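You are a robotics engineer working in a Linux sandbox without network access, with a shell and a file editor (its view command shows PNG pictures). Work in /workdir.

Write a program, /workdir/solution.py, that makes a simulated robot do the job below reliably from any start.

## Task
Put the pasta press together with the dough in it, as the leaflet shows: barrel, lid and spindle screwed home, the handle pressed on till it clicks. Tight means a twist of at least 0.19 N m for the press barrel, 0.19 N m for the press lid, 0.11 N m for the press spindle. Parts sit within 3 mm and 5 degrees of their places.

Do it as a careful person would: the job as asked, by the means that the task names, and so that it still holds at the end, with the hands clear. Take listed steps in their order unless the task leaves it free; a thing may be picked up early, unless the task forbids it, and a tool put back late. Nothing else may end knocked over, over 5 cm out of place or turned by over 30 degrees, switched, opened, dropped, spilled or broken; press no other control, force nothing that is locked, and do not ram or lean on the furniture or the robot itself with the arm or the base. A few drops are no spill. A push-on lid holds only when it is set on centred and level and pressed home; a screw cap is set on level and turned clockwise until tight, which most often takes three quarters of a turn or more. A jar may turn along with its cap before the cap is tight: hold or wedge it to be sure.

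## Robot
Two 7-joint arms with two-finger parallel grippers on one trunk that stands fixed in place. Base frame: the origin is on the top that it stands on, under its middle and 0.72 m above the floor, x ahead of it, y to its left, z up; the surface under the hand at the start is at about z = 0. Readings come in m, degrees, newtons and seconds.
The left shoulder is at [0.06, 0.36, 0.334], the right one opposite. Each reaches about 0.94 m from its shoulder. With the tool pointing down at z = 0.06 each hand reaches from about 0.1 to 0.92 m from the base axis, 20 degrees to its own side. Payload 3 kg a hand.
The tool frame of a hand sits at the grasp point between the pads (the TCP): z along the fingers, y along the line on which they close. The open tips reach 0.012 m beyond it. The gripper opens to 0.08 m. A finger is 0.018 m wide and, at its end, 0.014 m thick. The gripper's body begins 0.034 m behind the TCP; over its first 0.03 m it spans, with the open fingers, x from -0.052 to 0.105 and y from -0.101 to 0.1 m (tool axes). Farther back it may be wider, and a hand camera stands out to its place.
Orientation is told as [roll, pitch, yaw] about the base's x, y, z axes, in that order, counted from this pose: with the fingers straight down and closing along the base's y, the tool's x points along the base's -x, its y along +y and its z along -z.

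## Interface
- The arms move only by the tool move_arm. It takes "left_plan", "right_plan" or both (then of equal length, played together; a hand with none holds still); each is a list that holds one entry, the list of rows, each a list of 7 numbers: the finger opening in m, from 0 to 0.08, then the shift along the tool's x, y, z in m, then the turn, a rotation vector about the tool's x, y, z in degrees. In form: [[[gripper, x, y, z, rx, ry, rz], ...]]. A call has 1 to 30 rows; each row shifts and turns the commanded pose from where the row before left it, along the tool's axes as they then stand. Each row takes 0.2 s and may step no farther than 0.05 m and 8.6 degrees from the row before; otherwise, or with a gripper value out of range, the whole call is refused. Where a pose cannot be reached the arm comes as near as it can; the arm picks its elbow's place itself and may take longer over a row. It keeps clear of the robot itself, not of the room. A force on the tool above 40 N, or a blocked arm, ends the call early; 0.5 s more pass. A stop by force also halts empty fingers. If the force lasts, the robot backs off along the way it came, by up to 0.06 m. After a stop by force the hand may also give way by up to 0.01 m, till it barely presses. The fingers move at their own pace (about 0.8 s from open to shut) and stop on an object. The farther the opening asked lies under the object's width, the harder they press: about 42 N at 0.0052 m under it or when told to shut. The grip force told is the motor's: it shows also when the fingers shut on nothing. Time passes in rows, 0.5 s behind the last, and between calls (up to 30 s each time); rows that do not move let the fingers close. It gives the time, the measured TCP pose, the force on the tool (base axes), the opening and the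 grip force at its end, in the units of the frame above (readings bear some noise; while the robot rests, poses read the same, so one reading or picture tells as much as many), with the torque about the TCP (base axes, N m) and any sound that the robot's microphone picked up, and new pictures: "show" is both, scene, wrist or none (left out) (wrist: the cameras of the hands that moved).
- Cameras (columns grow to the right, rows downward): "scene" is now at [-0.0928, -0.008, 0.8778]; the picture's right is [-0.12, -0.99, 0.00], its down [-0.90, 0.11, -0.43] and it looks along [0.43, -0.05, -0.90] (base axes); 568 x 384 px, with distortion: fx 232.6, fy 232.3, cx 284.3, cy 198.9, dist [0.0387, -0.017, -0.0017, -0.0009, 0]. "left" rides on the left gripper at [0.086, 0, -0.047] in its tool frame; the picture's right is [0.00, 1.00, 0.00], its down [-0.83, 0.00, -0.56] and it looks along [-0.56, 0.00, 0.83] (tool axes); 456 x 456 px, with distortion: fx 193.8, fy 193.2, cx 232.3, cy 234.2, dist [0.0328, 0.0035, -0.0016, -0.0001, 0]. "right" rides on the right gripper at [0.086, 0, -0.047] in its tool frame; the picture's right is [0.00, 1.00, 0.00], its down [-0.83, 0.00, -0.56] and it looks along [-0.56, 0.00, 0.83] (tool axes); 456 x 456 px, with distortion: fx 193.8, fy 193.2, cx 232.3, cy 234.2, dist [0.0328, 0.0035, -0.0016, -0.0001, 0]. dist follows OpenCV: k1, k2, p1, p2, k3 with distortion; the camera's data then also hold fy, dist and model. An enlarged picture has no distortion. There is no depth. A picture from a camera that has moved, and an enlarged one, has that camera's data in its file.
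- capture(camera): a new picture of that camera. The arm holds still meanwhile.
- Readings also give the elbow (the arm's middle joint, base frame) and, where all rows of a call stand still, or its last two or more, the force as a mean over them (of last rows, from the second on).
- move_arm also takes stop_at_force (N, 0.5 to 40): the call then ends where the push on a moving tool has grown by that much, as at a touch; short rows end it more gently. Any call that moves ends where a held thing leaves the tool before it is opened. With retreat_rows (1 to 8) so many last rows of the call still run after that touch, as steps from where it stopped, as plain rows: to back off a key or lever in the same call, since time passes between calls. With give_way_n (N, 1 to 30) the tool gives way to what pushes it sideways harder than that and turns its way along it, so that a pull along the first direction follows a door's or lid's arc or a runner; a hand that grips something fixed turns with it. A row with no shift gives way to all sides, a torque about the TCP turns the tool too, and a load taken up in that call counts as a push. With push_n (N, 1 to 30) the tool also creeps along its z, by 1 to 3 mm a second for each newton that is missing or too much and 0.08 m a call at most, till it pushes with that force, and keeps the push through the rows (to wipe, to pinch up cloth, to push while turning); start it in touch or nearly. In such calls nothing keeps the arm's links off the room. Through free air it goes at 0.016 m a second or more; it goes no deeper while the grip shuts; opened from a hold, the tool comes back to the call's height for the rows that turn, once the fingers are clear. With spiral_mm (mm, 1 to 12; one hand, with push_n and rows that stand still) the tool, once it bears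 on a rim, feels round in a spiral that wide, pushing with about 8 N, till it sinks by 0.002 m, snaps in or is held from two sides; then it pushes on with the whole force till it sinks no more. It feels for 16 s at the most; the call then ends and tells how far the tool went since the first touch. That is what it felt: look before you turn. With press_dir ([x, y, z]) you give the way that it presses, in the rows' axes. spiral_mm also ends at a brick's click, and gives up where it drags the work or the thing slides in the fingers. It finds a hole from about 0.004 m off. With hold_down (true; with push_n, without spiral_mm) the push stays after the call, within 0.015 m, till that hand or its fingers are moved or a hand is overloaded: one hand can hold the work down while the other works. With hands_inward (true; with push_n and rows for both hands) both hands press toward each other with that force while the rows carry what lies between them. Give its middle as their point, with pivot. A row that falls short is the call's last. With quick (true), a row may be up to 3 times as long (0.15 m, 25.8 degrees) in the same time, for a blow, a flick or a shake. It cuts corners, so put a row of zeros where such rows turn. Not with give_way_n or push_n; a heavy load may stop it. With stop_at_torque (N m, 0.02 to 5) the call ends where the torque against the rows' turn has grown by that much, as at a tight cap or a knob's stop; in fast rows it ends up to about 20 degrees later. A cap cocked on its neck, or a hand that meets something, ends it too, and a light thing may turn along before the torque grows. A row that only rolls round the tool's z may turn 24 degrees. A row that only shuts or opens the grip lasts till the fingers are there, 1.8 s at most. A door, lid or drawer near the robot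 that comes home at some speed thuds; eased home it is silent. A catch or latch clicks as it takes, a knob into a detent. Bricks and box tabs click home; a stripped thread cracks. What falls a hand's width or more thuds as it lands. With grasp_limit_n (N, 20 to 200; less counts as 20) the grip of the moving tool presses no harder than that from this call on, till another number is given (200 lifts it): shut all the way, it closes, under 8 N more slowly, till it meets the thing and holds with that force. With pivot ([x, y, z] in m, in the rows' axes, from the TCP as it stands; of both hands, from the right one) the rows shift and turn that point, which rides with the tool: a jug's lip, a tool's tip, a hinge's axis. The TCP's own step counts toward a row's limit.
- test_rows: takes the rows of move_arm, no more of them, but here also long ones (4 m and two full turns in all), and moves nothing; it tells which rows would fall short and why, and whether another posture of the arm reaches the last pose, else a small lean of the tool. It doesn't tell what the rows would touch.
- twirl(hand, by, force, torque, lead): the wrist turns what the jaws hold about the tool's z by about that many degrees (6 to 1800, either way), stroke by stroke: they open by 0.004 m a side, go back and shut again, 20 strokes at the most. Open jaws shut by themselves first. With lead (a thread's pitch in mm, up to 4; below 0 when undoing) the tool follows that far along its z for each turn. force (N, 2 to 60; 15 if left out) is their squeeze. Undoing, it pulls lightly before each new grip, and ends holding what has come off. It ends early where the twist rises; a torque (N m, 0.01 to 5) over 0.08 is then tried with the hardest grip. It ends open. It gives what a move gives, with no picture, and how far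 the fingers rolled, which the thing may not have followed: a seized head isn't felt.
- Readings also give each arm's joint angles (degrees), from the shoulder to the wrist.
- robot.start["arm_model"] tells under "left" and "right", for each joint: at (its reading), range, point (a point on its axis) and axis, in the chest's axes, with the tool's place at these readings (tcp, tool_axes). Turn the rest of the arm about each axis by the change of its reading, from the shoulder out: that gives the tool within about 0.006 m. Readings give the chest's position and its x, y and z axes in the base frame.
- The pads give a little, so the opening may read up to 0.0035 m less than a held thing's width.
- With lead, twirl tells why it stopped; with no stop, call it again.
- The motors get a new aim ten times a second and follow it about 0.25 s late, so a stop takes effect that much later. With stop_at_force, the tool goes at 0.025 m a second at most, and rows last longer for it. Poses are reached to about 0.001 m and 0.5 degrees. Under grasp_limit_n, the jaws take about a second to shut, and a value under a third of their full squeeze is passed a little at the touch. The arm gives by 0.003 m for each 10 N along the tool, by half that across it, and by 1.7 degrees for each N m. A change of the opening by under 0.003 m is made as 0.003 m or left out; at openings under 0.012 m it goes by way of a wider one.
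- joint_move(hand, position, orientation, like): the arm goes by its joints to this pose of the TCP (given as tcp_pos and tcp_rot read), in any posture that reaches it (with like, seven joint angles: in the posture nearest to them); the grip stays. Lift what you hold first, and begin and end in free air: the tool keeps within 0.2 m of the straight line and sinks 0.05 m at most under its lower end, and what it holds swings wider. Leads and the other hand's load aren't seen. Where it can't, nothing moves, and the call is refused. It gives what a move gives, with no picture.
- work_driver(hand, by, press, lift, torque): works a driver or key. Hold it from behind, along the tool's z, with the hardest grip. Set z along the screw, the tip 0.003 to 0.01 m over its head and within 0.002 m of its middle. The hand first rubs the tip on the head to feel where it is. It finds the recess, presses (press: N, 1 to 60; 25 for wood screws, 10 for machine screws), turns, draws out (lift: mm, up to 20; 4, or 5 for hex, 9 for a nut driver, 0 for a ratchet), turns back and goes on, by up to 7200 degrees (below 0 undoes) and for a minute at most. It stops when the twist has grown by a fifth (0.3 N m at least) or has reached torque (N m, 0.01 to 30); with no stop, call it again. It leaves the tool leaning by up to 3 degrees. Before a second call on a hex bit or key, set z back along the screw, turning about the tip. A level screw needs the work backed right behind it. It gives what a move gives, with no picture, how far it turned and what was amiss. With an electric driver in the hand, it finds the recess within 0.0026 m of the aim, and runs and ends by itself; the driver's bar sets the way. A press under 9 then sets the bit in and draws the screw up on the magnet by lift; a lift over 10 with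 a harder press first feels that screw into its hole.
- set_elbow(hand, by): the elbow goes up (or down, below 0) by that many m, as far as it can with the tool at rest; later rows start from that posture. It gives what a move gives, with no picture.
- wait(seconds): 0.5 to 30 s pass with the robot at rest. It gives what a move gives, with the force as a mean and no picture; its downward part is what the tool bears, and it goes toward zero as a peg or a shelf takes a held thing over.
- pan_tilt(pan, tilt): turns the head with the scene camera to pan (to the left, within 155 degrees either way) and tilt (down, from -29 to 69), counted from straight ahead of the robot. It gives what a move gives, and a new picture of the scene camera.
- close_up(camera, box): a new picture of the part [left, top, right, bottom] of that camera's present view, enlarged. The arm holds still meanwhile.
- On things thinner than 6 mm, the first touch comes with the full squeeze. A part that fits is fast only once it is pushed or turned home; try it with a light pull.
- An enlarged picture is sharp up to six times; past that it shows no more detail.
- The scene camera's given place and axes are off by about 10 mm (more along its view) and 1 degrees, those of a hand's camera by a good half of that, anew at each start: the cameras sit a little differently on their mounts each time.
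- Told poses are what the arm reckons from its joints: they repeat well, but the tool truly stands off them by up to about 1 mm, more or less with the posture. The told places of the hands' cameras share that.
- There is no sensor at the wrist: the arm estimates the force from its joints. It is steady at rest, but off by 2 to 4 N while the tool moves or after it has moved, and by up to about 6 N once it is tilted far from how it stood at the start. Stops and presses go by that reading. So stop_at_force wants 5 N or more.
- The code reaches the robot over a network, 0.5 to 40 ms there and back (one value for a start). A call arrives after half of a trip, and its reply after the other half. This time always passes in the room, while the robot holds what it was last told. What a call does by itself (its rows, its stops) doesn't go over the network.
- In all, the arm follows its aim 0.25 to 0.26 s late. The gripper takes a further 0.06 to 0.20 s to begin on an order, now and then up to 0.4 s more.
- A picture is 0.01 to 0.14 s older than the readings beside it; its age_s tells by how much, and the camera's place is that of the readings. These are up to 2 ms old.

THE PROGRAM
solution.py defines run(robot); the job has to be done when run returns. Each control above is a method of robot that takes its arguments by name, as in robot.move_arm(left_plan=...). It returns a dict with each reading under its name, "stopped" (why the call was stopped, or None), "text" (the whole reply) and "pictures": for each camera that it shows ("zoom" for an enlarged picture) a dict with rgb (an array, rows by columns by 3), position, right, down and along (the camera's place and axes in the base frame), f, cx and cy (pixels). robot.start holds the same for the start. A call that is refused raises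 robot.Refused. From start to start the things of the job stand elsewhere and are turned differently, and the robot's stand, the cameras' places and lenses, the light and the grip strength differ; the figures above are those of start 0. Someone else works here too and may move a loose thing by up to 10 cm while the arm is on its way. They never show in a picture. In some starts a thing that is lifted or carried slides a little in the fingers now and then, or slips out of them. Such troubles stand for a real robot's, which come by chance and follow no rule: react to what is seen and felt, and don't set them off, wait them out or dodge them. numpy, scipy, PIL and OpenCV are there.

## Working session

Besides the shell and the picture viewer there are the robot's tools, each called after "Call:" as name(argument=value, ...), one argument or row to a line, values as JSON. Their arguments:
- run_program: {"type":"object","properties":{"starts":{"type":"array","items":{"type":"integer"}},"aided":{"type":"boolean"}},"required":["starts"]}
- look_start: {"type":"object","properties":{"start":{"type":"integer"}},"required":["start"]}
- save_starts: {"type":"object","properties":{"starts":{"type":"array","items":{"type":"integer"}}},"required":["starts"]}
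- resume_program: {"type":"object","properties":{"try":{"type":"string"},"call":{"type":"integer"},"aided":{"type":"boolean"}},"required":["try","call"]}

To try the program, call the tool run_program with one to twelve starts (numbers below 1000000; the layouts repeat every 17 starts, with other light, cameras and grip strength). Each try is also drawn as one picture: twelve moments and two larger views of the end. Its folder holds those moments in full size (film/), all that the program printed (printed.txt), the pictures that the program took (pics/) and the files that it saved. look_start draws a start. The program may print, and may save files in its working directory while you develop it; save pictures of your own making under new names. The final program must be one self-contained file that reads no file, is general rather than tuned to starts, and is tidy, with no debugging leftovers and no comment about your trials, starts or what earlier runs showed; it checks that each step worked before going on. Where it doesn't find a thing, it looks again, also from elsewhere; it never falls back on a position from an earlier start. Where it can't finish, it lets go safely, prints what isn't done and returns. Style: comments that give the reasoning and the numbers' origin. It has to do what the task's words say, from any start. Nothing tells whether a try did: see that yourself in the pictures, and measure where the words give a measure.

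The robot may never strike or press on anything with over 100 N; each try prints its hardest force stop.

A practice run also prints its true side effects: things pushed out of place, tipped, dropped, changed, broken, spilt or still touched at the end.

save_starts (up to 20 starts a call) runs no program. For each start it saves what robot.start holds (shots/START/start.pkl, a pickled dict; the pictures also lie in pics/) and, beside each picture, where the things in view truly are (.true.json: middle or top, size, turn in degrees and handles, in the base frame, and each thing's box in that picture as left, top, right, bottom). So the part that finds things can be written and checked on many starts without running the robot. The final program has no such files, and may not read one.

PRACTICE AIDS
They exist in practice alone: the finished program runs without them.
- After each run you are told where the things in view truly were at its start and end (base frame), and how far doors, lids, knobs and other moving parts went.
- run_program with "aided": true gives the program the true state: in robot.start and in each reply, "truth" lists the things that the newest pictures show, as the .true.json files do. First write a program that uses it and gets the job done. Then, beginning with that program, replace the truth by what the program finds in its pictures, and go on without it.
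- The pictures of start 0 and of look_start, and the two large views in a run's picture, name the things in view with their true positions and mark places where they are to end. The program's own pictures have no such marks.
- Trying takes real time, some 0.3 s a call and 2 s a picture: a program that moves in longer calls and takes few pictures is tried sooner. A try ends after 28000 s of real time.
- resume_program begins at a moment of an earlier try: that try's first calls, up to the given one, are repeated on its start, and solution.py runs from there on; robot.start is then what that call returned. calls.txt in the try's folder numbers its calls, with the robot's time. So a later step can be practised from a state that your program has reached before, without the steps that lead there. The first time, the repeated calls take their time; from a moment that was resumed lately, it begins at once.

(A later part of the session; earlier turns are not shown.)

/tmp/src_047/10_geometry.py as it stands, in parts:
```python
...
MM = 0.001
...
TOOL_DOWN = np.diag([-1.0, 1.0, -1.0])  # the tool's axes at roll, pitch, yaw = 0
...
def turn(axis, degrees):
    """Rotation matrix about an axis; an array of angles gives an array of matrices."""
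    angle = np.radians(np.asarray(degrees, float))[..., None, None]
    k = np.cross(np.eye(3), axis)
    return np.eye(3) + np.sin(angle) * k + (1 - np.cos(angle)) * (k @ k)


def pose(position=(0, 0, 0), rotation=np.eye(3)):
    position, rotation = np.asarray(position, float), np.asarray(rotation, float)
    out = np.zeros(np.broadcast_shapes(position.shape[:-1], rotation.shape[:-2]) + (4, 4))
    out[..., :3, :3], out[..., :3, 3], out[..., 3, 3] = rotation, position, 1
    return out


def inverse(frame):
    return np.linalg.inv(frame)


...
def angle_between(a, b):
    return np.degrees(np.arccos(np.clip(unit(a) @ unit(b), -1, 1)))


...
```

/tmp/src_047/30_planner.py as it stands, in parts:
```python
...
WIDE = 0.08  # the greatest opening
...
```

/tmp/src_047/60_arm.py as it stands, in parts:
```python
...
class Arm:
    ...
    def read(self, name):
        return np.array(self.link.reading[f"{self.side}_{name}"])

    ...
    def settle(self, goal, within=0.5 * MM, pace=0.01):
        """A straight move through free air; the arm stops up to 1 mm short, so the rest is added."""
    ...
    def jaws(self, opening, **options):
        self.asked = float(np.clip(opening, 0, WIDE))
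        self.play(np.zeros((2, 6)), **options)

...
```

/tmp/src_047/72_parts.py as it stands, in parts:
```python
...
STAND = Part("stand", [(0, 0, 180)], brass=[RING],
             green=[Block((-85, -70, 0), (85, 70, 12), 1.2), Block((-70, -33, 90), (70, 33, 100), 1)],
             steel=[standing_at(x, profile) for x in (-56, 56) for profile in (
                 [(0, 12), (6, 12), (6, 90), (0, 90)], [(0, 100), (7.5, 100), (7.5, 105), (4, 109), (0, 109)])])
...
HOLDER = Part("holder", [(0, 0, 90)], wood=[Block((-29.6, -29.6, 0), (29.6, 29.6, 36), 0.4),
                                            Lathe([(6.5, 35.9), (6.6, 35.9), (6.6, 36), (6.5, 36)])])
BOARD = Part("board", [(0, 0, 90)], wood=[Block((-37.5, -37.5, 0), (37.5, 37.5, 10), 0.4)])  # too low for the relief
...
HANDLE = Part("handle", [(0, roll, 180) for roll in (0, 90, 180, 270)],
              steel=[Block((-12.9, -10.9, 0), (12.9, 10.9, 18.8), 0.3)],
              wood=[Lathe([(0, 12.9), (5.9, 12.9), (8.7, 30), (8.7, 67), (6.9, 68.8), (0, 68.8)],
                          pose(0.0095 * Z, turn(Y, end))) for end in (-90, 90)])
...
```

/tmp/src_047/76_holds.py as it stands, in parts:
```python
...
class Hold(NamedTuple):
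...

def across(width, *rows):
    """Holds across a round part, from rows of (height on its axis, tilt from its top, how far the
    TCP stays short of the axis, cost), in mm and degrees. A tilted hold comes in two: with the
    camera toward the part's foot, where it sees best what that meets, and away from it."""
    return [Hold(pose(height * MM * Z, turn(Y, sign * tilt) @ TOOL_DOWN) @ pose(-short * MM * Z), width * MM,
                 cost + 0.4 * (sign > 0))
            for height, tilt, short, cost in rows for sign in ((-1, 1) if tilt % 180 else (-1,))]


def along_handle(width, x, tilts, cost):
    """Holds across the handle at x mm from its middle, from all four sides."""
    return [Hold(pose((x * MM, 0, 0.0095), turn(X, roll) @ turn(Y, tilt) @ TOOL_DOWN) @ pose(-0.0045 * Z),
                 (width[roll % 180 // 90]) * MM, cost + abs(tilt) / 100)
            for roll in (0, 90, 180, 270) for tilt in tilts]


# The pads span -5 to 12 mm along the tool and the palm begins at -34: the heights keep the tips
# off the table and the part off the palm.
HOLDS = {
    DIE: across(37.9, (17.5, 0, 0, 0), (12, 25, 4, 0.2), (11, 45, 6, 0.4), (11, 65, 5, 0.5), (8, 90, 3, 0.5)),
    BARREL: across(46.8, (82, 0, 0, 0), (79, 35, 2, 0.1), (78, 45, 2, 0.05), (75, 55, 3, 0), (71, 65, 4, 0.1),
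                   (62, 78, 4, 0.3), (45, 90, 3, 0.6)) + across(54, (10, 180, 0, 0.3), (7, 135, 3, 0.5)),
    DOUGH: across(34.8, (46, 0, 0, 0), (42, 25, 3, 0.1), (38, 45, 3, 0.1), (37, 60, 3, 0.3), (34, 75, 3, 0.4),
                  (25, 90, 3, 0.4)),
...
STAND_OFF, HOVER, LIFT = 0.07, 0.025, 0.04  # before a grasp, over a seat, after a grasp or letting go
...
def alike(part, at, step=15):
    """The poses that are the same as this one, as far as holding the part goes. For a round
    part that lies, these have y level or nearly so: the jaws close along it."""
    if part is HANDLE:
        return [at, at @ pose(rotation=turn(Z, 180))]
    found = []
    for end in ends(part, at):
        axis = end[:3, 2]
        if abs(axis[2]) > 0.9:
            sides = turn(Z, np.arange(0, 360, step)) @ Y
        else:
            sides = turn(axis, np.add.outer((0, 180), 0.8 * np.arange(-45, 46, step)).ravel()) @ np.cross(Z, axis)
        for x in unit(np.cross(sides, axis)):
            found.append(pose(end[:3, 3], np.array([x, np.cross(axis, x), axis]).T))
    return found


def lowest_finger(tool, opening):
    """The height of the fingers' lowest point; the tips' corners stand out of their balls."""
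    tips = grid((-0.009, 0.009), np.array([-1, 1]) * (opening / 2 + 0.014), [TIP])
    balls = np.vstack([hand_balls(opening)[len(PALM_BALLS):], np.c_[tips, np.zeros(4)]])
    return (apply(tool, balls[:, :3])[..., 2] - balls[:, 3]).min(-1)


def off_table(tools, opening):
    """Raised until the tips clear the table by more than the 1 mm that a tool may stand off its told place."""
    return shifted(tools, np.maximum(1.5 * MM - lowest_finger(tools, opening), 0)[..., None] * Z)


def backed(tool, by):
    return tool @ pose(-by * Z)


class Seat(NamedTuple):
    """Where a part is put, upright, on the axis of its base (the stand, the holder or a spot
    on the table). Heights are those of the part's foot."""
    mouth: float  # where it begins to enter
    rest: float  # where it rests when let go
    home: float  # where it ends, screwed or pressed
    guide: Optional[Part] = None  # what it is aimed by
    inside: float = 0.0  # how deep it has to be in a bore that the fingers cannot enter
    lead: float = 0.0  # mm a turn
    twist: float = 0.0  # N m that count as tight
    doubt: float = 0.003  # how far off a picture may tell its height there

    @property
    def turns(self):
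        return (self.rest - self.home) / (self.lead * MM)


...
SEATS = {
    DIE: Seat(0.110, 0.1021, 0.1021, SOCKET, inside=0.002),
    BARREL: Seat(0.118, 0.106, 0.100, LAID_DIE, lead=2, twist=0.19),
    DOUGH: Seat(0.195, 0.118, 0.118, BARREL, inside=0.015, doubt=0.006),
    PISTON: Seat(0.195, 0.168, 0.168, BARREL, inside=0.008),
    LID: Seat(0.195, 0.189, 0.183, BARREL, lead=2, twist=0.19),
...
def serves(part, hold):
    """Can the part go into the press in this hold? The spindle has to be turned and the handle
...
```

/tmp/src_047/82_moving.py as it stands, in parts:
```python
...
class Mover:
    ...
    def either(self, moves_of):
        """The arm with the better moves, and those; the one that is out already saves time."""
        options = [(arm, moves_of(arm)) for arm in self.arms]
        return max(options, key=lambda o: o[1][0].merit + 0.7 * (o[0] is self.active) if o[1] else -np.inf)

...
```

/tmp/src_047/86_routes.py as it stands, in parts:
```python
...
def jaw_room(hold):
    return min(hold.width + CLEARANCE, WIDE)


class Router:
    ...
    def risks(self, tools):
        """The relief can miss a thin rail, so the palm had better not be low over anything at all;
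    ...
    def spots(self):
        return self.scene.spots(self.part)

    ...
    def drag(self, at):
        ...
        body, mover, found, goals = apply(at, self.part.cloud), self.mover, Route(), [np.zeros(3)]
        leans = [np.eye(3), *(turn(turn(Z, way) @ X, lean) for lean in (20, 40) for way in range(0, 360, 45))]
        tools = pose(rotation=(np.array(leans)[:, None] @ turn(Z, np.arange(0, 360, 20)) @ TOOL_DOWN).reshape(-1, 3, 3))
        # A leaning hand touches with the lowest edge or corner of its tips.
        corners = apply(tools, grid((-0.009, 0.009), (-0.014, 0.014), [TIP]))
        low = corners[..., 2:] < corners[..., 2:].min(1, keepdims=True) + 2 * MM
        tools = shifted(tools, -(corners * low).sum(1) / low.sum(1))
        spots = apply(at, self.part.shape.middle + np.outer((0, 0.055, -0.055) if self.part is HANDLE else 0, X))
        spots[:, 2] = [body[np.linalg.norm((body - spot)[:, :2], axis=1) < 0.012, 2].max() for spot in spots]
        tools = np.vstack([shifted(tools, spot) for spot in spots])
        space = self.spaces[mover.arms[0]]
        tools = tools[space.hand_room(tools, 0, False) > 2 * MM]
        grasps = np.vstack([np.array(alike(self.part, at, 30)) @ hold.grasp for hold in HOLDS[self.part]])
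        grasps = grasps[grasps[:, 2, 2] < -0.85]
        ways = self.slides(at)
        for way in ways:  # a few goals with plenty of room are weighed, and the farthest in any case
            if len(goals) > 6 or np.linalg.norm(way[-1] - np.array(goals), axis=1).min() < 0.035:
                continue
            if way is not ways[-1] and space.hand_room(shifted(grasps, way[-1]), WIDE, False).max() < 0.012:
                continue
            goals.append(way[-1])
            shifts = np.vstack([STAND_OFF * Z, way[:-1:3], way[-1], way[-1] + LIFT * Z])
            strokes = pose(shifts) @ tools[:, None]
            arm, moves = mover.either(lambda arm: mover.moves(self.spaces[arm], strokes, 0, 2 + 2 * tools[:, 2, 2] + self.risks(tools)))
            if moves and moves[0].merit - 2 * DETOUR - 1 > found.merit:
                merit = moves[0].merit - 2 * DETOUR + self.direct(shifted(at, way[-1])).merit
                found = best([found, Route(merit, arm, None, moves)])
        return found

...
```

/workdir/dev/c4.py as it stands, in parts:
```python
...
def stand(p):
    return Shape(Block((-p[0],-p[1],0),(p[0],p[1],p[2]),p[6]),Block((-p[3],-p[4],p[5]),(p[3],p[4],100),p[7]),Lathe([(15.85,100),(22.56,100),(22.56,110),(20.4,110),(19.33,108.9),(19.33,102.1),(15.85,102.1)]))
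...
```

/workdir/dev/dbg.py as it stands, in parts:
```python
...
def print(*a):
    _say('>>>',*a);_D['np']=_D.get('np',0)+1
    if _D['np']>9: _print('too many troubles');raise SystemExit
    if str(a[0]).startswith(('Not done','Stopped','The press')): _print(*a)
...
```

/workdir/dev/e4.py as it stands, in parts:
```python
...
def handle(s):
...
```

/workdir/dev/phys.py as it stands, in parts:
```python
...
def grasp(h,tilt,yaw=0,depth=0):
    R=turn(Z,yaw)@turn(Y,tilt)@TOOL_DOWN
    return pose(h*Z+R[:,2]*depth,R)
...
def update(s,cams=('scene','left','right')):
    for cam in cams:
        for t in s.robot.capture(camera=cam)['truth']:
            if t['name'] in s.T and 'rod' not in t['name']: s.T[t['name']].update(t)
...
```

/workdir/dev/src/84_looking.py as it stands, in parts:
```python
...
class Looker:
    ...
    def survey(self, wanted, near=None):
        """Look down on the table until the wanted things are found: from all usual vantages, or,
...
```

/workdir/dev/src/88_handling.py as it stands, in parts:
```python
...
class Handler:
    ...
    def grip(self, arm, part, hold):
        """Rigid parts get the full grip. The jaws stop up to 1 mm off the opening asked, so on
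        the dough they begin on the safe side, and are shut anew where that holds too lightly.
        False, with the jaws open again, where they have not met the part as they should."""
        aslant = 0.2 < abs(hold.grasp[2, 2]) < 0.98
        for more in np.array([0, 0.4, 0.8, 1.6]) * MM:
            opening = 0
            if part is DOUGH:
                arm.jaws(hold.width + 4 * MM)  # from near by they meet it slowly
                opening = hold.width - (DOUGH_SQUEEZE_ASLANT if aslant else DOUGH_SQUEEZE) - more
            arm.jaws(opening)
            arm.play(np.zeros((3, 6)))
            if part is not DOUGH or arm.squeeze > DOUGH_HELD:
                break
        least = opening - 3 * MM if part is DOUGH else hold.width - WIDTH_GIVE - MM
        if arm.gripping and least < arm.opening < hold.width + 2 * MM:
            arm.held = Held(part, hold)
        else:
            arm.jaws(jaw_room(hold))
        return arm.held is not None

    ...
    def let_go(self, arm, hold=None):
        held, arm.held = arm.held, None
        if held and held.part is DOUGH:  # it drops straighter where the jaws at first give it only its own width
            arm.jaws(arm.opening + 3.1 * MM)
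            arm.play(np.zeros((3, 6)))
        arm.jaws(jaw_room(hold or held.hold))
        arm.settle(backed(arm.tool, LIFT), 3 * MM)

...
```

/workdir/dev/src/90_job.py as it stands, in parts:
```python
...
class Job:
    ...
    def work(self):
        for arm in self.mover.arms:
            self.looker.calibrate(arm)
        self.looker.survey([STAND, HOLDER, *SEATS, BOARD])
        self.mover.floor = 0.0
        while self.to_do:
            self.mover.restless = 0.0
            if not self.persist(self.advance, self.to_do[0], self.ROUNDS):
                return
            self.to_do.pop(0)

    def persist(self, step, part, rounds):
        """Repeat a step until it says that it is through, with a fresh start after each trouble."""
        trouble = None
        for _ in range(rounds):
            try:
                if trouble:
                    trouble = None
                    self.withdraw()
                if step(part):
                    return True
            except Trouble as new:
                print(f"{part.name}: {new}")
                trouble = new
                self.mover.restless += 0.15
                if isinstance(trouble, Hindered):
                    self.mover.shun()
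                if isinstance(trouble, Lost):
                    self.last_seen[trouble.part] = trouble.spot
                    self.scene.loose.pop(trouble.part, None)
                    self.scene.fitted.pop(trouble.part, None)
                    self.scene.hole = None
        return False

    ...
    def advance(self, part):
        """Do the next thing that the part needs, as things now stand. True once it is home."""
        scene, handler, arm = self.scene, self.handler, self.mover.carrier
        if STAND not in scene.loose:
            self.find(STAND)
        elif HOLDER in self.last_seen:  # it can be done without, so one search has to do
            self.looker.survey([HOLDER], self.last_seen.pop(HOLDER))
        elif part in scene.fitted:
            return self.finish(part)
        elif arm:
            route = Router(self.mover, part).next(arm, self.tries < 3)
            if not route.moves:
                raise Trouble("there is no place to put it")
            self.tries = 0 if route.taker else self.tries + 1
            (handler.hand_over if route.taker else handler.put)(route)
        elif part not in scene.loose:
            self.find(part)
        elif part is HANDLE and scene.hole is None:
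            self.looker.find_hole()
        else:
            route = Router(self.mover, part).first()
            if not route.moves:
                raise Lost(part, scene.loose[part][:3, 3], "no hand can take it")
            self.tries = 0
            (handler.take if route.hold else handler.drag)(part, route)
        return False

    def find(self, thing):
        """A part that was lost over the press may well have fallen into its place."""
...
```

```bash
cd /workdir/dev; rm -rf /tmp/src_048; cp -r src /tmp/src_048; cat ed.py; cat > /tmp/p90.py <<'EOF'
from ed import *
H='src/76_holds.py'
s=open(H).read()
a=s.index('def lowest_finger'); b=s.index('class Seat(')
block=s[a:b]
s=s[:a]+s[b:]
s=s.replace('def across(width',block+'def across(width',1)
old=s[s.index('def along_handle'):s.index('# The pads span')]
new='''def along_handle(width, x, tilts, cost):
    """Holds across the handle at x mm from its middle, from all four sides, with the tips short of the far one."""
    axis = pose(0.0095 * Z)
    grasps = [off_table(backed(axis @ pose(x * MM * X, turn(Y, tilt) @ TOOL_DOWN), 4.5 * MM), WIDE) for tilt in tilts]
    return [Hold(axis @ pose(rotation=turn(X, roll)) @ inverse(axis) @ grasp, width[roll % 180 // 90] * MM,
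                 cost + abs(tilt) / 100) for roll in (0, 90, 180, 270) for tilt, grasp in zip(tilts, grasps)]


'''
s=s.replace(old,new)
s=s.replace('''    if part is HANDLE:
        return tilt < 25 and aside < 8 * MM
''','''    if part is HANDLE:  # tips that stand out under it would bear on the spindle's collar and take the push
        return tilt < 25 and aside < 8 * MM and lowest_finger(hold.grasp, hold.width) > 0.2 * MM
''')
open(H,'w').write(s)

G='src/88_handling.py'
s=open(G).read()
old=s[s.index('        held, arm.held = arm.held, None\n'):s.index('        arm.settle(backed(arm.tool, LIFT), 3 * MM)')]
s=s.replace(old,'''        hold, arm.held = hold or arm.held.hold, None
        arm.jaws(jaw_room(hold))
''')
s=s.replace('for more in np.array([0, 0.4, 0.8, 1.6]) * MM:','for more in np.arange(5) * 0.4 * MM:')
open(G,'w').write(s)

R='src/86_routes.py'
s=open(R).read()
s=s.replace('''WIDE, False).max() < 0.012:''','''WIDE, False).max(initial=0) < 0.012:''')
s=s.replace('''        spots[:, 2] = [body[np.linalg.norm((body - spot)[:, :2], axis=1) < 0.012, 2].max() for spot in spots]
''','''        spots[:, 2] = [body[np.linalg.norm((body - spot)[:, :2], axis=1) < 0.012, 2].max(initial=0) for spot in spots]
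        if not spots[:, 2].all():  # a barrel that stands has no top
            return found
''')
s=s.replace('''            arm, moves = mover.either(lambda arm: mover.moves(self.spaces[arm], strokes, 0, 2 + 2 * tools[:, 2, 2] + self.risks(tools)))
''','''            costs = 2 + 2 * tools[:, 2, 2] + self.risks(tools)
            arm, moves = mover.either(lambda arm: mover.moves(self.spaces[arm], strokes, 0, costs))
''')
open(R,'w').write(s)

J='src/90_job.py'
s=open(J).read()
s=s.replace('''        self.looker.survey([STAND, HOLDER, *SEATS, BOARD])
        self.mover.floor = 0.0
        while self.to_do:''','''        while self.to_do:''')
s=s.replace('''        if STAND not in scene.loose:
            self.find(STAND)
''','''        if self.mover.floor:
            self.looker.survey([STAND, HOLDER, *SEATS, BOARD])
            self.mover.floor = 0.0
        elif STAND not in scene.loose:
            self.find(STAND)
''')
s=s.replace('''            except Trouble as new:
''','''            except (Trouble, ValueError) as new:  # the latter where a fit or a plan has nothing to choose from
''')
open(J,'w').write(s)
EOF
PYTHONPATH=. python3 /tmp/p90.py; diff -r /tmp/src_048 src | head -120; ./build.sh; cat py; cat > q.py <<'EOF'
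for h in HOLDS[HANDLE][:12]: print((h.grasp[:3,3]*1000).round(1), round(angle_between(h.grasp[:3,2],-Z)), h.width, h.cost, serves(HANDLE,h), round(lowest_finger(h.grasp,h.width)*1000,1))
EOF
timeout 100 ./py q.py
```

```text
def sub(f,a,b,n=1):
    p=f if '/' in f or f=='dbg.py' else 'src/'+f
    s=open(p).read();assert a in s,(f,a);open(p,'w').write(s.replace(a,b,n))
def cut(f,a,b,new):
    p=f if '/' in f or f=='dbg.py' else 'src/'+f
    s=open(p).read();i=s.index(a);j=s.index(b,i) if b else len(s);open(p,'w').write(s[:i]+new+s[j:])
diff -r /tmp/src_048/76_holds.py src/76_holds.py
13a14,29
> def lowest_finger(tool, opening):
>     """The height of the fingers' lowest point; the tips' corners stand out of their balls."""
>     tips = grid((-0.009, 0.009), np.array([-1, 1]) * (opening / 2 + 0.014), [TIP])
>     balls = np.vstack([hand_balls(opening)[len(PALM_BALLS):], np.c_[tips, np.zeros(4)]])
>     return (apply(tool, balls[:, :3])[..., 2] - balls[:, 3]).min(-1)
> 
> 
> def off_table(tools, opening):
>     """Raised until the tips clear the table by more than the 1 mm that a tool may stand off its told place."""
>     return shifted(tools, np.maximum(1.5 * MM - lowest_finger(tools, opening), 0)[..., None] * Z)
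> 
> 
> def backed(tool, by):
>     return tool @ pose(-by * Z)
> 
> 
24,27c40,44
<     """Holds across the handle at x mm from its middle, from all four sides."""
<     return [Hold(pose((x * MM, 0, 0.0095), turn(X, roll) @ turn(Y, tilt) @ TOOL_DOWN) @ pose(-0.0045 * Z),
<                  (width[roll % 180 // 90]) * MM, cost + abs(tilt) / 100)
<             for roll in (0, 90, 180, 270) for tilt in tilts]
---
>     """Holds across the handle at x mm from its middle, from all four sides, with the tips short of the far one."""
>     axis = pose(0.0095 * Z)
>     grasps = [off_table(backed(axis @ pose(x * MM * X, turn(Y, tilt) @ TOOL_DOWN), 4.5 * MM), WIDE) for tilt in tilts]
>     return [Hold(axis @ pose(rotation=turn(X, roll)) @ inverse(axis) @ grasp, width[roll % 180 // 90] * MM,
>                  cost + abs(tilt) / 100) for roll in (0, 90, 180, 270) for tilt, grasp in zip(tilts, grasps)]
83,98d99
< def lowest_finger(tool, opening):
<     """The height of the fingers' lowest point; the tips' corners stand out of their balls."""
<     tips = grid((-0.009, 0.009), np.array([-1, 1]) * (opening / 2 + 0.014), [TIP])
<     balls = np.vstack([hand_balls(opening)[len(PALM_BALLS):], np.c_[tips, np.zeros(4)]])
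<     return (apply(tool, balls[:, :3])[..., 2] - balls[:, 3]).min(-1)
< 
< 
< def off_table(tools, opening):
<     """Raised until the tips clear the table by more than the 1 mm that a tool may stand off its told place."""
<     return shifted(tools, np.maximum(1.5 * MM - lowest_finger(tools, opening), 0)[..., None] * Z)
< 
< 
< def backed(tool, by):
<     return tool @ pose(-by * Z)
< 
< 
172,173c173,174
<     if part is HANDLE:
<         return tilt < 25 and aside < 8 * MM
---
>     if part is HANDLE:  # tips that stand out under it would bear on the spindle's collar and take the push
>         return tilt < 25 and aside < 8 * MM and lowest_finger(hold.grasp, hold.width) > 0.2 * MM
diff -r /tmp/src_048/86_routes.py src/86_routes.py
210c210,212
<         spots[:, 2] = [body[np.linalg.norm((body - spot)[:, :2], axis=1) < 0.012, 2].max() for spot in spots]
---
>         spots[:, 2] = [body[np.linalg.norm((body - spot)[:, :2], axis=1) < 0.012, 2].max(initial=0) for spot in spots]
>         if not spots[:, 2].all():  # a barrel that stands has no top
>             return found
220c222
<             if way is not ways[-1] and space.hand_room(shifted(grasps, way[-1]), WIDE, False).max() < 0.012:
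---
>             if way is not ways[-1] and space.hand_room(shifted(grasps, way[-1]), WIDE, False).max(initial=0) < 0.012:
225c227,228
<             arm, moves = mover.either(lambda arm: mover.moves(self.spaces[arm], strokes, 0, 2 + 2 * tools[:, 2, 2] + self.risks(tools)))
---
>             costs = 2 + 2 * tools[:, 2, 2] + self.risks(tools)
>             arm, moves = mover.either(lambda arm: mover.moves(self.spaces[arm], strokes, 0, costs))
diff -r /tmp/src_048/88_handling.py src/88_handling.py
97c97
<         for more in np.array([0, 0.4, 0.8, 1.6]) * MM:
---
>         for more in np.arange(5) * 0.4 * MM:
181,185c181,182
<         held, arm.held = arm.held, None
<         if held and held.part is DOUGH:  # it drops straighter where the jaws at first give it only its own width
<             arm.jaws(arm.opening + 3.1 * MM)
<             arm.play(np.zeros((3, 6)))
<         arm.jaws(jaw_room(hold or held.hold))
---
>         hold, arm.held = hold or arm.held.hold, None
>         arm.jaws(jaw_room(hold))
diff -r /tmp/src_048/90_job.py src/90_job.py
19,20d18
<         self.looker.survey([STAND, HOLDER, *SEATS, BOARD])
<         self.mover.floor = 0.0
37c35
<             except Trouble as new:
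---
>             except (Trouble, ValueError) as new:  # the latter where a fit or a plan has nothing to choose from
59c57,60
<         if STAND not in scene.loose:
---
>         if self.mover.floor:
>             self.looker.survey([STAND, HOLDER, *SEATS, BOARD])
>             self.mover.floor = 0.0
>         elif STAND not in scene.loose:
#!/bin/bash
cd /workdir/dev; PYTHONPATH=/workdir/dev:$PYTHONPATH exec python3 "$@"Traceback (most recent call last):
  File "/workdir/dev/q.py", line 1, in <module>
    for h in HOLDS[HANDLE][:12]: print((h.grasp[:3,3]*1000).round(1), round(angle_between(h.grasp[:3,2],-Z)), h.width, h.cost, serves(HANDLE,h), round(lowest_finger(h.grasp,h.width)*1000,1))
             ^^^^^
NameError: name 'HOLDS' is not defined
```

```bash
cd /workdir/dev; cat > q.py <<'EOF'
import runpy
globals().update(runpy.run_path('/workdir/solution.py'))
for h in HOLDS[HANDLE][:14]: print((h.grasp[:3,3]*1000).round(1), round(angle_between(h.grasp[:3,2],-Z)), h.width, h.cost, serves(HANDLE,h), round(lowest_finger(h.grasp,h.width)*1000,1))
EOF
./build.sh; timeout 100 ./py q.py; diff -r /tmp/src_048 src | grep -c '^[<>]'; cat src/40_camera.py src/50_shapes.py src/55_fitting.py
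```

```text
[ 0.  0. 14.] 0 0.0218 0.0 True 2.0
[-1.5  0.  15.9] 20 0.0218 0.2 True 1.5
[ 1.5  0.  15.9] 20 0.0218 0.2 True 1.5
[ 0.  -4.5  9.5] 90 0.0188 0.0 False -28.9
[-1.5 -6.4  9.5] 90 0.0188 0.2 False -28.9
[ 1.5 -6.4  9.5] 90 0.0188 0.2 False -28.9
[ 0. -0.  5.] 180 0.0218 0.0 False -34.0
[-1.5 -0.   3.1] 160 0.0218 0.2 False -34.2
[ 1.5 -0.   3.1] 160 0.0218 0.2 False -34.2
[0.  4.5 9.5] 90 0.0188 0.0 False -28.9
[-1.5  6.4  9.5] 90 0.0188 0.2 False -28.9
[1.5 6.4 9.5] 90 0.0188 0.2 False -28.9
[55.  0. 14.] 0 0.0174 0.5 False 2.0
[57.6  0.  16.5] 35 0.0174 0.85 False 1.5
72
# ------------------------------------------------------------------- cameras

# In the plane of View.chroma, with the grey table at the origin: hue and how far it may be off
# (degrees), least and greatest distance from grey.
COLOURS = {"green": (140, 30, 0.16, 2), "brass": (71, 10, 0.62, 3), "bronze": (52, 9, 0.55, 2),
           "dough": (78, 14, 0.2, 0.7), "blue": (226, 25, 0.25, 3), "wood": (34, 12, 0.2, 0.8),
           "steel": (0, 360, -1, 0.2), "thread": (0, 360, -1, 0.18)}


class View:
    """A picture with its camera's pose (x right, y down, z along the view) and lens, and the
    robot's own parts that stand in it, as (shape, pose)."""

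    def __init__(self, picture, camera, own=(), cast=(0, 0)):
        self.rgb = np.asarray(picture["rgb"])
        self.camera, self.own, self.cast = camera, own, cast
        self.f = np.array([picture["f"], picture.get("fy", picture["f"])])
        self.centre = np.array([picture["cx"], picture["cy"]])
        self.dist = np.array(picture.get("dist", np.zeros(5)))
        self.size = np.array(self.rgb.shape[1::-1])
        self.eye = camera[:3, 3]
        self.kept = {}

    def project(self, points):
        """Pixels of points in the base frame, by OpenCV's lens model; far off for what lies behind."""
        local = (np.asarray(points) - self.eye) @ self.camera[:3, :3]
        flat = local[..., :2] / np.maximum(local[..., 2:], 1e-4)
        if self.dist.any():
            k1, k2, p1, p2, k3 = self.dist
            x, y = flat[..., 0], flat[..., 1]
            square = np.minimum(x * x + y * y, 3)  # the polynomial folds back outside the picture
            flat = (flat * (1 + square * (k1 + square * (k2 + square * k3)))[..., None]
                    + np.stack([2 * p1 * x * y + p2 * (square + 2 * x * x),
                                2 * p2 * x * y + p1 * (square + 2 * y * y)], -1) * (square < 3)[..., None])
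        return np.clip(flat * self.f + self.centre, -1e4, 1e4)

    def rays(self, pixels):
        """Directions in which the pixels look, in the base frame."""
        flat = cv2.undistortPoints(((pixels - self.centre) / self.f)[:, None], np.eye(3), self.dist)[:, 0]
        return unit(np.c_[flat, np.ones(len(flat))]) @ self.camera[:3, :3].T

    def shows(self, pixels, border=2):
        return ((pixels >= border) & (pixels <= self.size - 1 - border)).all(-1)

    def pixel_size(self, point):
        """Metres that one pixel covers at a point."""
        return max((point - self.eye) @ self.camera[:3, 2], 0.02) / self.f[0]

    def smoothed(self, blur):
        blur = round(blur * 2) / 2 if blur > 1 else 0.7
        if blur not in self.kept:
            self.kept[blur] = cv2.GaussianBlur(self.rgb.astype(np.float32), (0, 0), blur)
        return self.kept[blur]

    def colours(self, pixels, blur=0.7):
        """Colours at pixel positions, from the picture smoothed by blur pixels."""
        return sampled(self.smoothed(blur), pixels)

    def edge_field(self, slack):
        """At each pixel, how much of an edge lies within slack pixels (0 to 1), times the cosine
        and sine of twice its direction: light on dark and dark on light then count alike."""
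        slack = max(round(slack * 2) / 2, 1)
        if ("edges", slack) not in self.kept:
            blur = max(0.7, slack / 2)
            gx, gy = (cv2.Sobel(self.smoothed(blur), -1, *d) / 8 for d in ((1, 0), (0, 1)))
            doubled = np.dstack([(gx * gx - gy * gy).mean(2), (2 * gx * gy).mean(2)])
            strength = np.sqrt((gx * gx + gy * gy).mean(2))
            field = doubled * (saturated(3 * max(blur, 1) * strength / edge_step(self.smoothed(blur)))
                               / (strength ** 2 + 1e-6))[..., None]
            self.kept["edges", slack] = cv2.GaussianBlur(field, (0, 0), slack / 2)
        return self.kept["edges", slack]

    def chroma(self, blur):
        """Logarithms of red to green and of green to blue: they do not change with the light's strength."""
        return -np.diff(np.log(self.smoothed(blur) + 3), axis=-1)

    def paint(self, colour):
        """How much each pixel looks like a colour of COLOURS, from 0 to 1."""
        if colour not in self.kept:
            a, b = np.moveaxis(self.chroma(0.7) - np.float32(self.cast), -1, 0)
            hue, spread, least, most = COLOURS[colour]
            off = np.abs((np.degrees(np.arctan2(b, a)) - hue + 180) % 360 - 180)
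            depth = np.hypot(a, b)
            like = ramp(spread - off, 6) * ramp(depth - least, 0.1) * ramp(most - depth, 0.1)
            if colour == "thread":  # grey as the table is, but it glints where the table is plain
                light = np.log(self.smoothed(0.7)[..., 1] + 10)
                blur = np.clip(0.003 / self.pixel_size(self.eye * [1, 1, 0]), 1.3, 12)
                swing = cv2.GaussianBlur(np.abs(light - cv2.GaussianBlur(light, (0, 0), blur)), (0, 0), blur / 2)
                like = like * ramp(swing - 0.05, 0.06)
            if colour in ("brass", "bronze"):  # where metal mirrors the lamp, its colour is burnt out
                like = np.maximum(like, 0.6 * ramp(self.smoothed(0.7)[..., 0] - 235, 20))
            self.kept[colour] = like.astype(np.float32)
        return self.kept[colour]


def edge_step(colours):
    """A step of so many grey levels counts as half an edge; the top's marbling stays under it."""
    return 4.5 + 0.07 * colours.mean(-1)


def ramp(value, width):
    return np.clip(0.5 + value / width, 0, 1)


def sampled(image, pixels):
    flat = np.asarray(pixels, np.float32).reshape(-1, 2)
    rows = np.resize(flat, (len(flat) // 1000 + 1, 1000, 2))  # remap wants a picture of modest width
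    found = cv2.remap(image, rows, None, cv2.INTER_LINEAR, borderMode=cv2.BORDER_REPLICATE)
    return found.reshape((-1,) + image.shape[2:])[:len(flat)].reshape(np.shape(pixels)[:-1] + image.shape[2:])


def saturated(strength):
    return strength ** 2 / (1 + strength ** 2)


def told_camera(picture):
    axes = np.array([picture["right"], picture["down"], picture["along"]]).T
    return pose(picture["position"], Rotation.from_matrix(axes).as_matrix())


def told_tool(reading, side):
    rotation = Rotation.from_euler("xyz", reading[side + "_tcp_rot"], degrees=True).as_matrix()
    return pose(reading[side + "_tcp_pos"], rotation @ TOOL_DOWN)


# -------------------------------------------------------------------- shapes
# A shape is a few solids, given in mm. A solid tells which points lie in it, and which
# edges an eye sees on it: their points and directions, and which of them are outline.

class Lathe:
    """A solid of revolution about z. Its profile (radius, z) runs from the bottom outward,
    up the outside and back inward over the top."""

    CELL = 0.2 * MM

    def __init__(self, profile, frame=np.eye(4)):
        self.profile, self.frame = np.array(profile, float) * MM, frame
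        self.low = self.profile[:, 1].min() - MM
        cells = (self.profile - [0, self.low]) / self.CELL
        self.section = np.zeros((cells.max(0).astype(int) + 6)[::-1], np.uint8)
        cv2.fillPoly(self.section, [cells.round().astype(np.int32)], 1)
        self.section = cv2.erode(self.section, np.ones((3, 3)))  # so that no edge hides itself
        radius = self.profile[:, 0].max()
        self.bounds = np.array([[-radius, -radius, self.low + MM], [radius, radius, self.profile[:, 1].max()]])
        along = unit(np.roll(self.profile, -1, 0) - self.profile)
        self.normals = np.c_[along[:, 1], -along[:, 0]]

    def holds(self, points):
        column = np.minimum(np.hypot(points[..., 0], points[..., 1]) / self.CELL, self.section.shape[1] - 1)
        row = np.clip((points[..., 2] - self.low) / self.CELL, 0, self.section.shape[0] - 1)
        return self.section[row.round().astype(int), column.round().astype(int)] > 0

    def edges(self, eye, step):
        found = []
        for i, (radius, z) in enumerate(self.profile):
            if radius > 0:
                angle = np.linspace(0, 2 * np.pi, int(2 * np.pi * radius / step) + 4, endpoint=False)
                out = np.c_[np.cos(angle), np.sin(angle), 0 * angle]
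                points = radius * out + z * Z
                facing = [((eye - points) * (r * out + h * Z)).sum(1) > 0 for r, h in self.normals[[i - 1, i]]]
                seen = facing[0] | facing[1]
                found.append((points[seen], np.cross(Z, out)[seen], (facing[0] ^ facing[1])[seen]))
            # The two lines along which the eye grazes the outer face that starts here.
            (r, h), end = self.normals[i], self.profile[(i + 1) % len(self.profile)]
            count = int(abs(end[1] - z) / step + 0.3)
            if r > 0.5 and count:
                cosine = (radius - h / r * (eye[2] - z)) / max(np.hypot(*eye[:2]), 1e-6)
                for sign in (-1, 1) if abs(cosine) < 1 else ():
                    angle = np.arctan2(eye[1], eye[0]) + sign * np.arccos(cosine)
                    out = np.array([np.cos(angle), np.sin(angle), 0])
                    found.append(line(radius * out + z * Z, end[0] * out + end[1] * Z, count, True))
        return found


class Block:
    """A box between two corners; rounded edges stand back from the sharp ones by inset."""

    def __init__(self, low, high, inset=0.0, frame=np.eye(4)):
        self.bounds, self.inset, self.frame = np.array([low, high], float) * MM, inset * MM, frame

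    def holds(self, points):
        skin = self.inset + 0.2 * MM
        return ((points > self.bounds[0] + skin) & (points < self.bounds[1] - skin)).all(-1)

    def edges(self, eye, step):
        found, inner = [], self.bounds + [[self.inset], [-self.inset]]
        for along, ends in itertools.product(range(3), itertools.product((0, 1), repeat=2)):
            across = [(along + 1) % 3, (along + 2) % 3]
            facing = [(eye[k] > self.bounds[e, k]) == e for k, e in zip(across, ends)]
            if any(facing):
                both = inner.copy()
                both[:, across] = inner[list(ends), across]
                count = int((both[1, along] - both[0, along]) / step) + 1
                found.append(line(*both, count, not all(facing)))
        return found


class Wire(Block):
    """Straight edges without a body, as pairs of ends."""

    def __init__(self, ends, frame=np.eye(4)):
        super().__init__(np.min(ends, (0, 1)), np.max(ends, (0, 1)), frame=frame)
        self.ends = np.array(ends) * MM

    def holds(self, points):
        return np.zeros(points.shape[:-1], bool)

    def edges(self, eye, step):
        return [line(a, b, int(np.linalg.norm(b - a) / step) + 1, True) for a, b in self.ends]


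def line(start, end, count, outline):
    share = (np.arange(count)[:, None] + 0.5) / count
    return start + share * (end - start), np.tile(unit(end - start), (count, 1)), np.full(count, outline)


class Shape:
    def __init__(self, *solids):
        self.solids = solids
        corners = np.vstack([apply(s.frame, grid(*s.bounds.T)) for s in solids])
        self.bounds = np.array([corners.min(0), corners.max(0)])
        self.middle = self.bounds.mean(0)
        self.reach = np.linalg.norm(np.ptp(self.bounds, axis=0)) / 2

    def holds(self, points):
        return np.any([s.holds(apply(inverse(s.frame), points)) for s in self.solids], 0)

    def hides(self, points, eye):
        """Which of the points does the shape hide from the eye? Each line of sight is tried
        where it crosses a solid's bounds, in steps that begin short for an edge's own lip."""
        hidden = np.zeros(len(points), bool)
        for s in self.solids:
            back = inverse(s.frame)
            start = apply(back, points)
            sight = apply(back, eye) - start + 1e-9
            ends = (s.bounds[:, None] - start) / sight
            near = np.maximum(ends.min(0).max(1), 0.5 * MM / np.linalg.norm(sight, axis=1))
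            far = np.minimum(ends.max(0).min(1), 1)
            i = np.flatnonzero((near < far) & ~hidden)
            shares = near[i, None] + (far - near)[i, None] * np.linspace(0.01, 1, 24) ** 1.7
            hidden[i] = s.holds(start[i, None] + shares[..., None] * sight[i, None]).any(1)
        return hidden

    def edges(self, eye, step):
        """Points, directions and outline flags of the edges in sight, in the shape's frame."""
        found = [(apply(s.frame, p), d @ s.frame[:3, :3].T, o)
                 for s in self.solids for p, d, o in s.edges(apply(inverse(s.frame), eye), step)]
        points, directions, outline = (np.concatenate(column) for column in zip(*found))
        seen = ~self.hides(points, eye)
        return points[seen], directions[seen], outline[seen]

    @functools.cache
    def cloud(self, step=4 * MM):
        """Points that fill the shape, for keeping clear of it."""
        clouds = []
        for s in self.solids:
            points = grid(*[np.linspace(a + MM / 2, b - MM / 2, int((b - a) / step) + 2) for a, b in s.bounds.T])
            rims = [p for eye in (*np.eye(3), *-np.eye(3)) for p, _, _ in s.edges(eye, step)]
            clouds.append(apply(s.frame, np.vstack([points[s.holds(points)], *rims])))
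        cloud = np.vstack(clouds)
        return cloud[np.unique((cloud / step * 1.5).round(), axis=0, return_index=True)[1]]


# ------------------------------------------------- fitting shapes to pictures

def edge_strength(view, pixels, normals, offsets, blur):
    """How much of an edge there is (0 to 1) at offsets along each point's normal."""
    along = normals[:, ::-1] * [1, -1]
    spots = pixels[:, None] + offsets[:, None] * normals[:, None]
    half = max(blur, 1.0) * normals[:, None]
    step = np.mean([view.colours(spots + aside + half, blur) - view.colours(spots + aside - half, blur)
                    for aside in np.array([-1.5, 0, 1.5])[:, None, None, None] * blur * along[:, None]], 0)
    return 1.5 * np.linalg.norm(step, axis=-1) / np.sqrt(3) / edge_step(view.colours(spots, blur))


def in_sight(view, points, others=()):
    """Which points are hidden neither by the camera's own hand nor by the other things?"""
    seen = view.shows(view.project(points))
    for shape, at in [*others, *view.own]:
        back = inverse(at)
        seen[seen] = ~shape.hides(apply(back, points[seen]), apply(back, view.eye))
    return seen


def edges_in(view, shape, at, step, others=()):
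    """A shape's edge points that a picture shows: in the base frame, as pixels with their
    normals, and with their weights (an outline is surer to show than a crease)."""
    points, directions, outline = shape.edges(apply(inverse(at), view.eye), step)
    points, directions = apply(at, points), directions @ at[:3, :3].T
    pixels = view.project(points)
    along = view.project(points + 0.1 * MM * directions) - pixels
    seen = in_sight(view, points, others)
    seen &= np.linalg.norm(along, axis=1) * view.pixel_size(apply(at, shape.middle)) > 0.02 * MM
    return points[seen], pixels[seen], unit(along[seen])[:, ::-1] * [1, -1], np.where(outline[seen], 1.0, 0.4)


def edge_peaks(view, pixels, normals, reach, blur):
    """The edges within reach (pixels) along each normal: their offsets and worth, (n, m) each."""
    spacing = max(blur, 1.0) / 2
    offsets = np.arange(-int(reach / spacing) - 1, int(reach / spacing) + 2) * spacing
    strength = edge_strength(view, pixels, normals, offsets, blur)
    before, middle, after = strength[:, :-2], strength[:, 1:-1], strength[:, 2:]
    peak = (middle > before) & (middle >= after)
    exact = (before - after) / np.minimum(before - 2 * middle + after, -1e-6) / 2
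    return offsets[1:-1] + spacing * np.clip(exact, -0.5, 0.5), saturated(middle) * peak


def pulled(offsets, worth, expected, spread):
    """Where the edges near the expected offsets draw each point, and how firmly (0 to 1)."""
    share = worth * np.exp(-0.5 * ((offsets - expected[:, None]) / spread) ** 2)
    total = share.sum(1)
    return (share * offsets).sum(1) / np.maximum(total, 1e-9), total / (total + 0.25)


def outline_scores(view, shape, poses, slack, others=(), count=120):
    """How well a picture's edges agree with a shape at each of many like poses (about 0 for
    none, up to 1), forgiving errors of slack m. The first pose settles which edges show."""
    size = view.pixel_size(apply(poses[0], shape.middle))
    points, _, normals, weights = edges_in(view, shape, poses[0], max(shape.reach / 14, 2 * size), others)
    if len(points) < 8:
        return np.zeros(len(poses))
    some = np.linspace(0, len(points) - 1, min(count, len(points))).astype(int)
    pixels = view.project(apply(poses, apply(inverse(poses[0]), points[some])))
    x, y = normals[some].T
    agreement = sampled(view.edge_field(slack / size), pixels) * np.c_[x * x - y * y, 2 * x * y]
    return (agreement.sum(-1) * view.shows(pixels)) @ weights[some] / weights[some].sum()


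def twisted(at, middle, six):
    """The pose moved by a shift and a small turn about a point, both in base axes."""
    return pose(middle) @ nudge(six) @ pose(-middle) @ at


def refine(views, shape, at, freedom, reach, others=()):
    """Draw a shape's edges onto the pictures' from up to reach m off. Each row of freedom is a
    motion (shift, turn about the shape's middle) of the size that is to be expected.
    Gives the pose and the share of its edges that the pictures then bear out."""
    moved = np.zeros(len(freedom))
    middle = apply(at, shape.middle)
    sizes = [view.pixel_size(middle) for view in views]
    least = 2.5 * min(sizes)
    for span in np.geomspace(max(reach, least), least, max(int(np.log2(max(reach / least, 1)) + 2.5), 2)):
        found = []
        for view, size in zip(views, sizes):
            points, pixels, normals, weights = edges_in(view, shape, at, max(shape.reach / 30, 2 * size), others)
            if len(points) >= 6:
                far = max(span / size, 2.5)
                slopes = np.array([((view.project(points + 0.01 * (f[:3] + np.cross(f[3:], points - middle)))
                                     - pixels) * normals).sum(1) / 0.01 for f in freedom]).T
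                found.append((*edge_peaks(view, pixels, normals, far, max(0.7, far / 6)), slopes, weights, far, size))
        if not found:
            return at, 0.0
        # Neighbouring points err alike: all of them together count as 40 measurements.
        each = 40 / sum(len(f[0]) for f in found)
        step = np.zeros(len(freedom))
        for narrowing in np.geomspace(2, 5, 6):
            matrix, pull = np.eye(len(freedom)), -moved
            for offsets, worth, slopes, weights, far, _ in found:
                spread = max(far / narrowing, 0.7)
                target, firm = pulled(offsets, worth, slopes @ step, spread)
                weighted = slopes.T * weights * firm * each / spread ** 2
                matrix, pull = matrix + weighted @ slopes, pull + weighted @ target
            step = np.linalg.solve(matrix, pull)
        at, moved = twisted(at, middle, step @ freedom), moved + step
        middle = apply(at, shape.middle)
    borne = [(worth * (np.abs(offsets - (slopes @ step)[:, None]) < max(1.2, 0.25 * MM / size))).max(1) @ weights
             for offsets, worth, slopes, weights, _, size in found]
    return at, float(sum(borne) / sum(f[3].sum() for f in found))


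def freedom_of(shifts=(), turns=()):
    """Rows for refine from (direction, m) and (axis, degrees) pairs."""
    return np.array([[*(d * np.asarray(v)), 0, 0, 0] for v, d in shifts]
                    + [[0, 0, 0, *(np.radians(d) * np.asarray(v))] for v, d in turns])
```

```bash
cd /workdir/dev; cat > build.sh <<'EOF'
#!/bin/bash
cd /workdir/dev
python3 - "$@" <<'PY'
import glob,sys
files=sorted(glob.glob('src/*.py'))+sys.argv[1:]
open('../solution.py','w').write('\n\n\n'.join(open(f).read().strip('\n') for f in files)+'\n')
PY
python3 -m pyflakes ../solution.py 2>/dev/null; python3 -c "import runpy;runpy.run_path('../solution.py')"
EOF
python3 - <<'EOF'
p='src/10_geometry.py'
s=open(p).read()
doc='''"""Put the pasta press together as its leaflet shows: die, barrel, dough, piston, lid, spindle, handle.

The hand cameras survey the table. The parts are found by their colours and placed exactly by fitting
their edges; all else is mapped as a relief to keep clear of. Each part is looked at again before it is
gripped, measured in the fingers, lined up with its seat by sight and lowered by touch. Screwed parts are
turned until the twist stops the wrist, and the handle is pressed until it clicks. A step that goes wrong
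raises Trouble, and the job goes on from a fresh look at how things then stand.
"""

'''
if not s.startswith('"""'): open(p,'w').write(doc+s)
EOF
./build.sh; awk 'length>120{print FILENAME": "FNR": "length}' src/*.py | wc -l; awk 'length>120{print FILENAME":"FNR": "$0}' src/*.py
python3 - <<'EOF'
import ast,re
src=open('/workdir/solution.py').read()
t=ast.parse(src)
names=set()
for n in ast.walk(t):
    if isinstance(n,(ast.FunctionDef,ast.ClassDef)): names.add(n.name)
    if isinstance(n,ast.Assign):
        for x in n.targets:
            for y in ast.walk(x):
                if isinstance(y,ast.Name): names.add(y.id)
                if isinstance(y,ast.Attribute): names.add(y.attr)
    if isinstance(n,ast.arg): names.add(n.arg)
print('used once:',[n for n in sorted(names) if len(re.findall(r'\b'+n+r'\b',src))<2])
EOF
```

```text
18
src/20_kinematics.py:10: JOINT_HIGH = np.array([164, 99, 164, 169, 164, 179, 119])  # the elbow's range ends early, where the forearm nears the upper arm
src/30_planner.py:152:             cost = (shortfall(slack, 20) + 3 * shortfall(slack - JOINT_MARGIN, 6) + shortfall(joints[..., 3].min(1) - 27, 35)
src/30_planner.py:157:             for few in (np.r_[order[:4], order[4:34:3]], order[34::4]):  # the odd ones only where the plain ones are cramped
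src/74_finding.py:21:     covers = {c: shape.hides(behind, apply(inverse(at), view.eye)).reshape(free.shape) for c, shape in part.coats.items()}
src/74_finding.py:81:     starts = pose(np.vstack([np.zeros(2), grid(np.linspace(-0.06, 0.06, 25), np.linspace(-MM, MM, 5))]) @ [ray, at[:3, 2]]) @ at
src/74_finding.py:96:         found, share = refine([view], SQUARED, start, np.vstack([freedom, freedom_of(turns=[(start[:3, 2], 5)])]), 1.5 * MM)
src/76_holds.py:56:     + across(38.2, (14.5, 0, 0, 0.3), (10, 25, 6, 0.4), (9, 45, 8, 0.4), (6, 90, 4, 0.5), (3, 135, 6, 0.5), (0, 180, 0, 0.3)),
src/76_holds.py:57:     LID: across(55.4, (16, 0, 0, 0), (12, 25, 4, 0.3), (11, 45, 6, 0.5), (9, 90, 3, 0.5), (7, 135, 6, 0.5), (5, 180, 0, 0.3))
src/76_holds.py:59:     SPINDLE: across(25.7, (78, 0, 0, 0), (75.5, 40, 5, 0.1), (75.5, 52, 4.5, 0), (75.5, 65, 4, 0.05), (75.5, 78, 4, 0.1))
src/76_holds.py:71:     + [Hold(pose(0.076 * Z, turn(Y, 90) @ turn(Z, half) @ TOOL_DOWN) @ pose(-0.0192 * Z), 0.0119, 1.0) for half in (90, 270)],
src/76_holds.py:154:     for pitch, aside, back, up in tries[np.argsort(tries[:, 0] / 500 + np.linalg.norm(tries[:, 1:] - [0, 0.03, 0], axis=1))]:
src/84_looking.py:57:         tools = pose([*(vantage + aside), VANTAGE_HEIGHT], turn(Z, yaws) @ TOOL_DOWN @ turn(Y, 20)) @ pose(-eye.mount[:3, 3])
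src/84_looking.py:158:         if again and (in_sight(whole, edges, others).mean() < 0.45 or not steep(whole.eye - base[:3, 3] - seat.mouth * Z)):
src/84_looking.py:165:             fit = max([fit] + [matched([view], guide, a @ starts, 0.006, others, ON_AXIS) for a in aside], key=lambda f: f[0])
src/86_routes.py:195:                 if key not in reached and len(way) < 24 and body[:, 0].min() + shift[0] > min(body[:, 0].min() - 0.01, 0.05):
src/88_handling.py:120:         tool = giver.tool @ inverse(giver.held.hold.grasp) @ route.hold.grasp @ inverse(route.moves[0].stroke[0]) @ planned
src/88_handling.py:150:                 frame = min(pose(rotation=base[:3, :3] @ turn(Z, np.arange(0, 360, 90))), key=lambda f: gap(f, frame)[1])
src/90_job.py:112:             # Where it is down and no stop came, the fingers have slipped round it, which takes more than the twist needed.
used once: ['minor']
```

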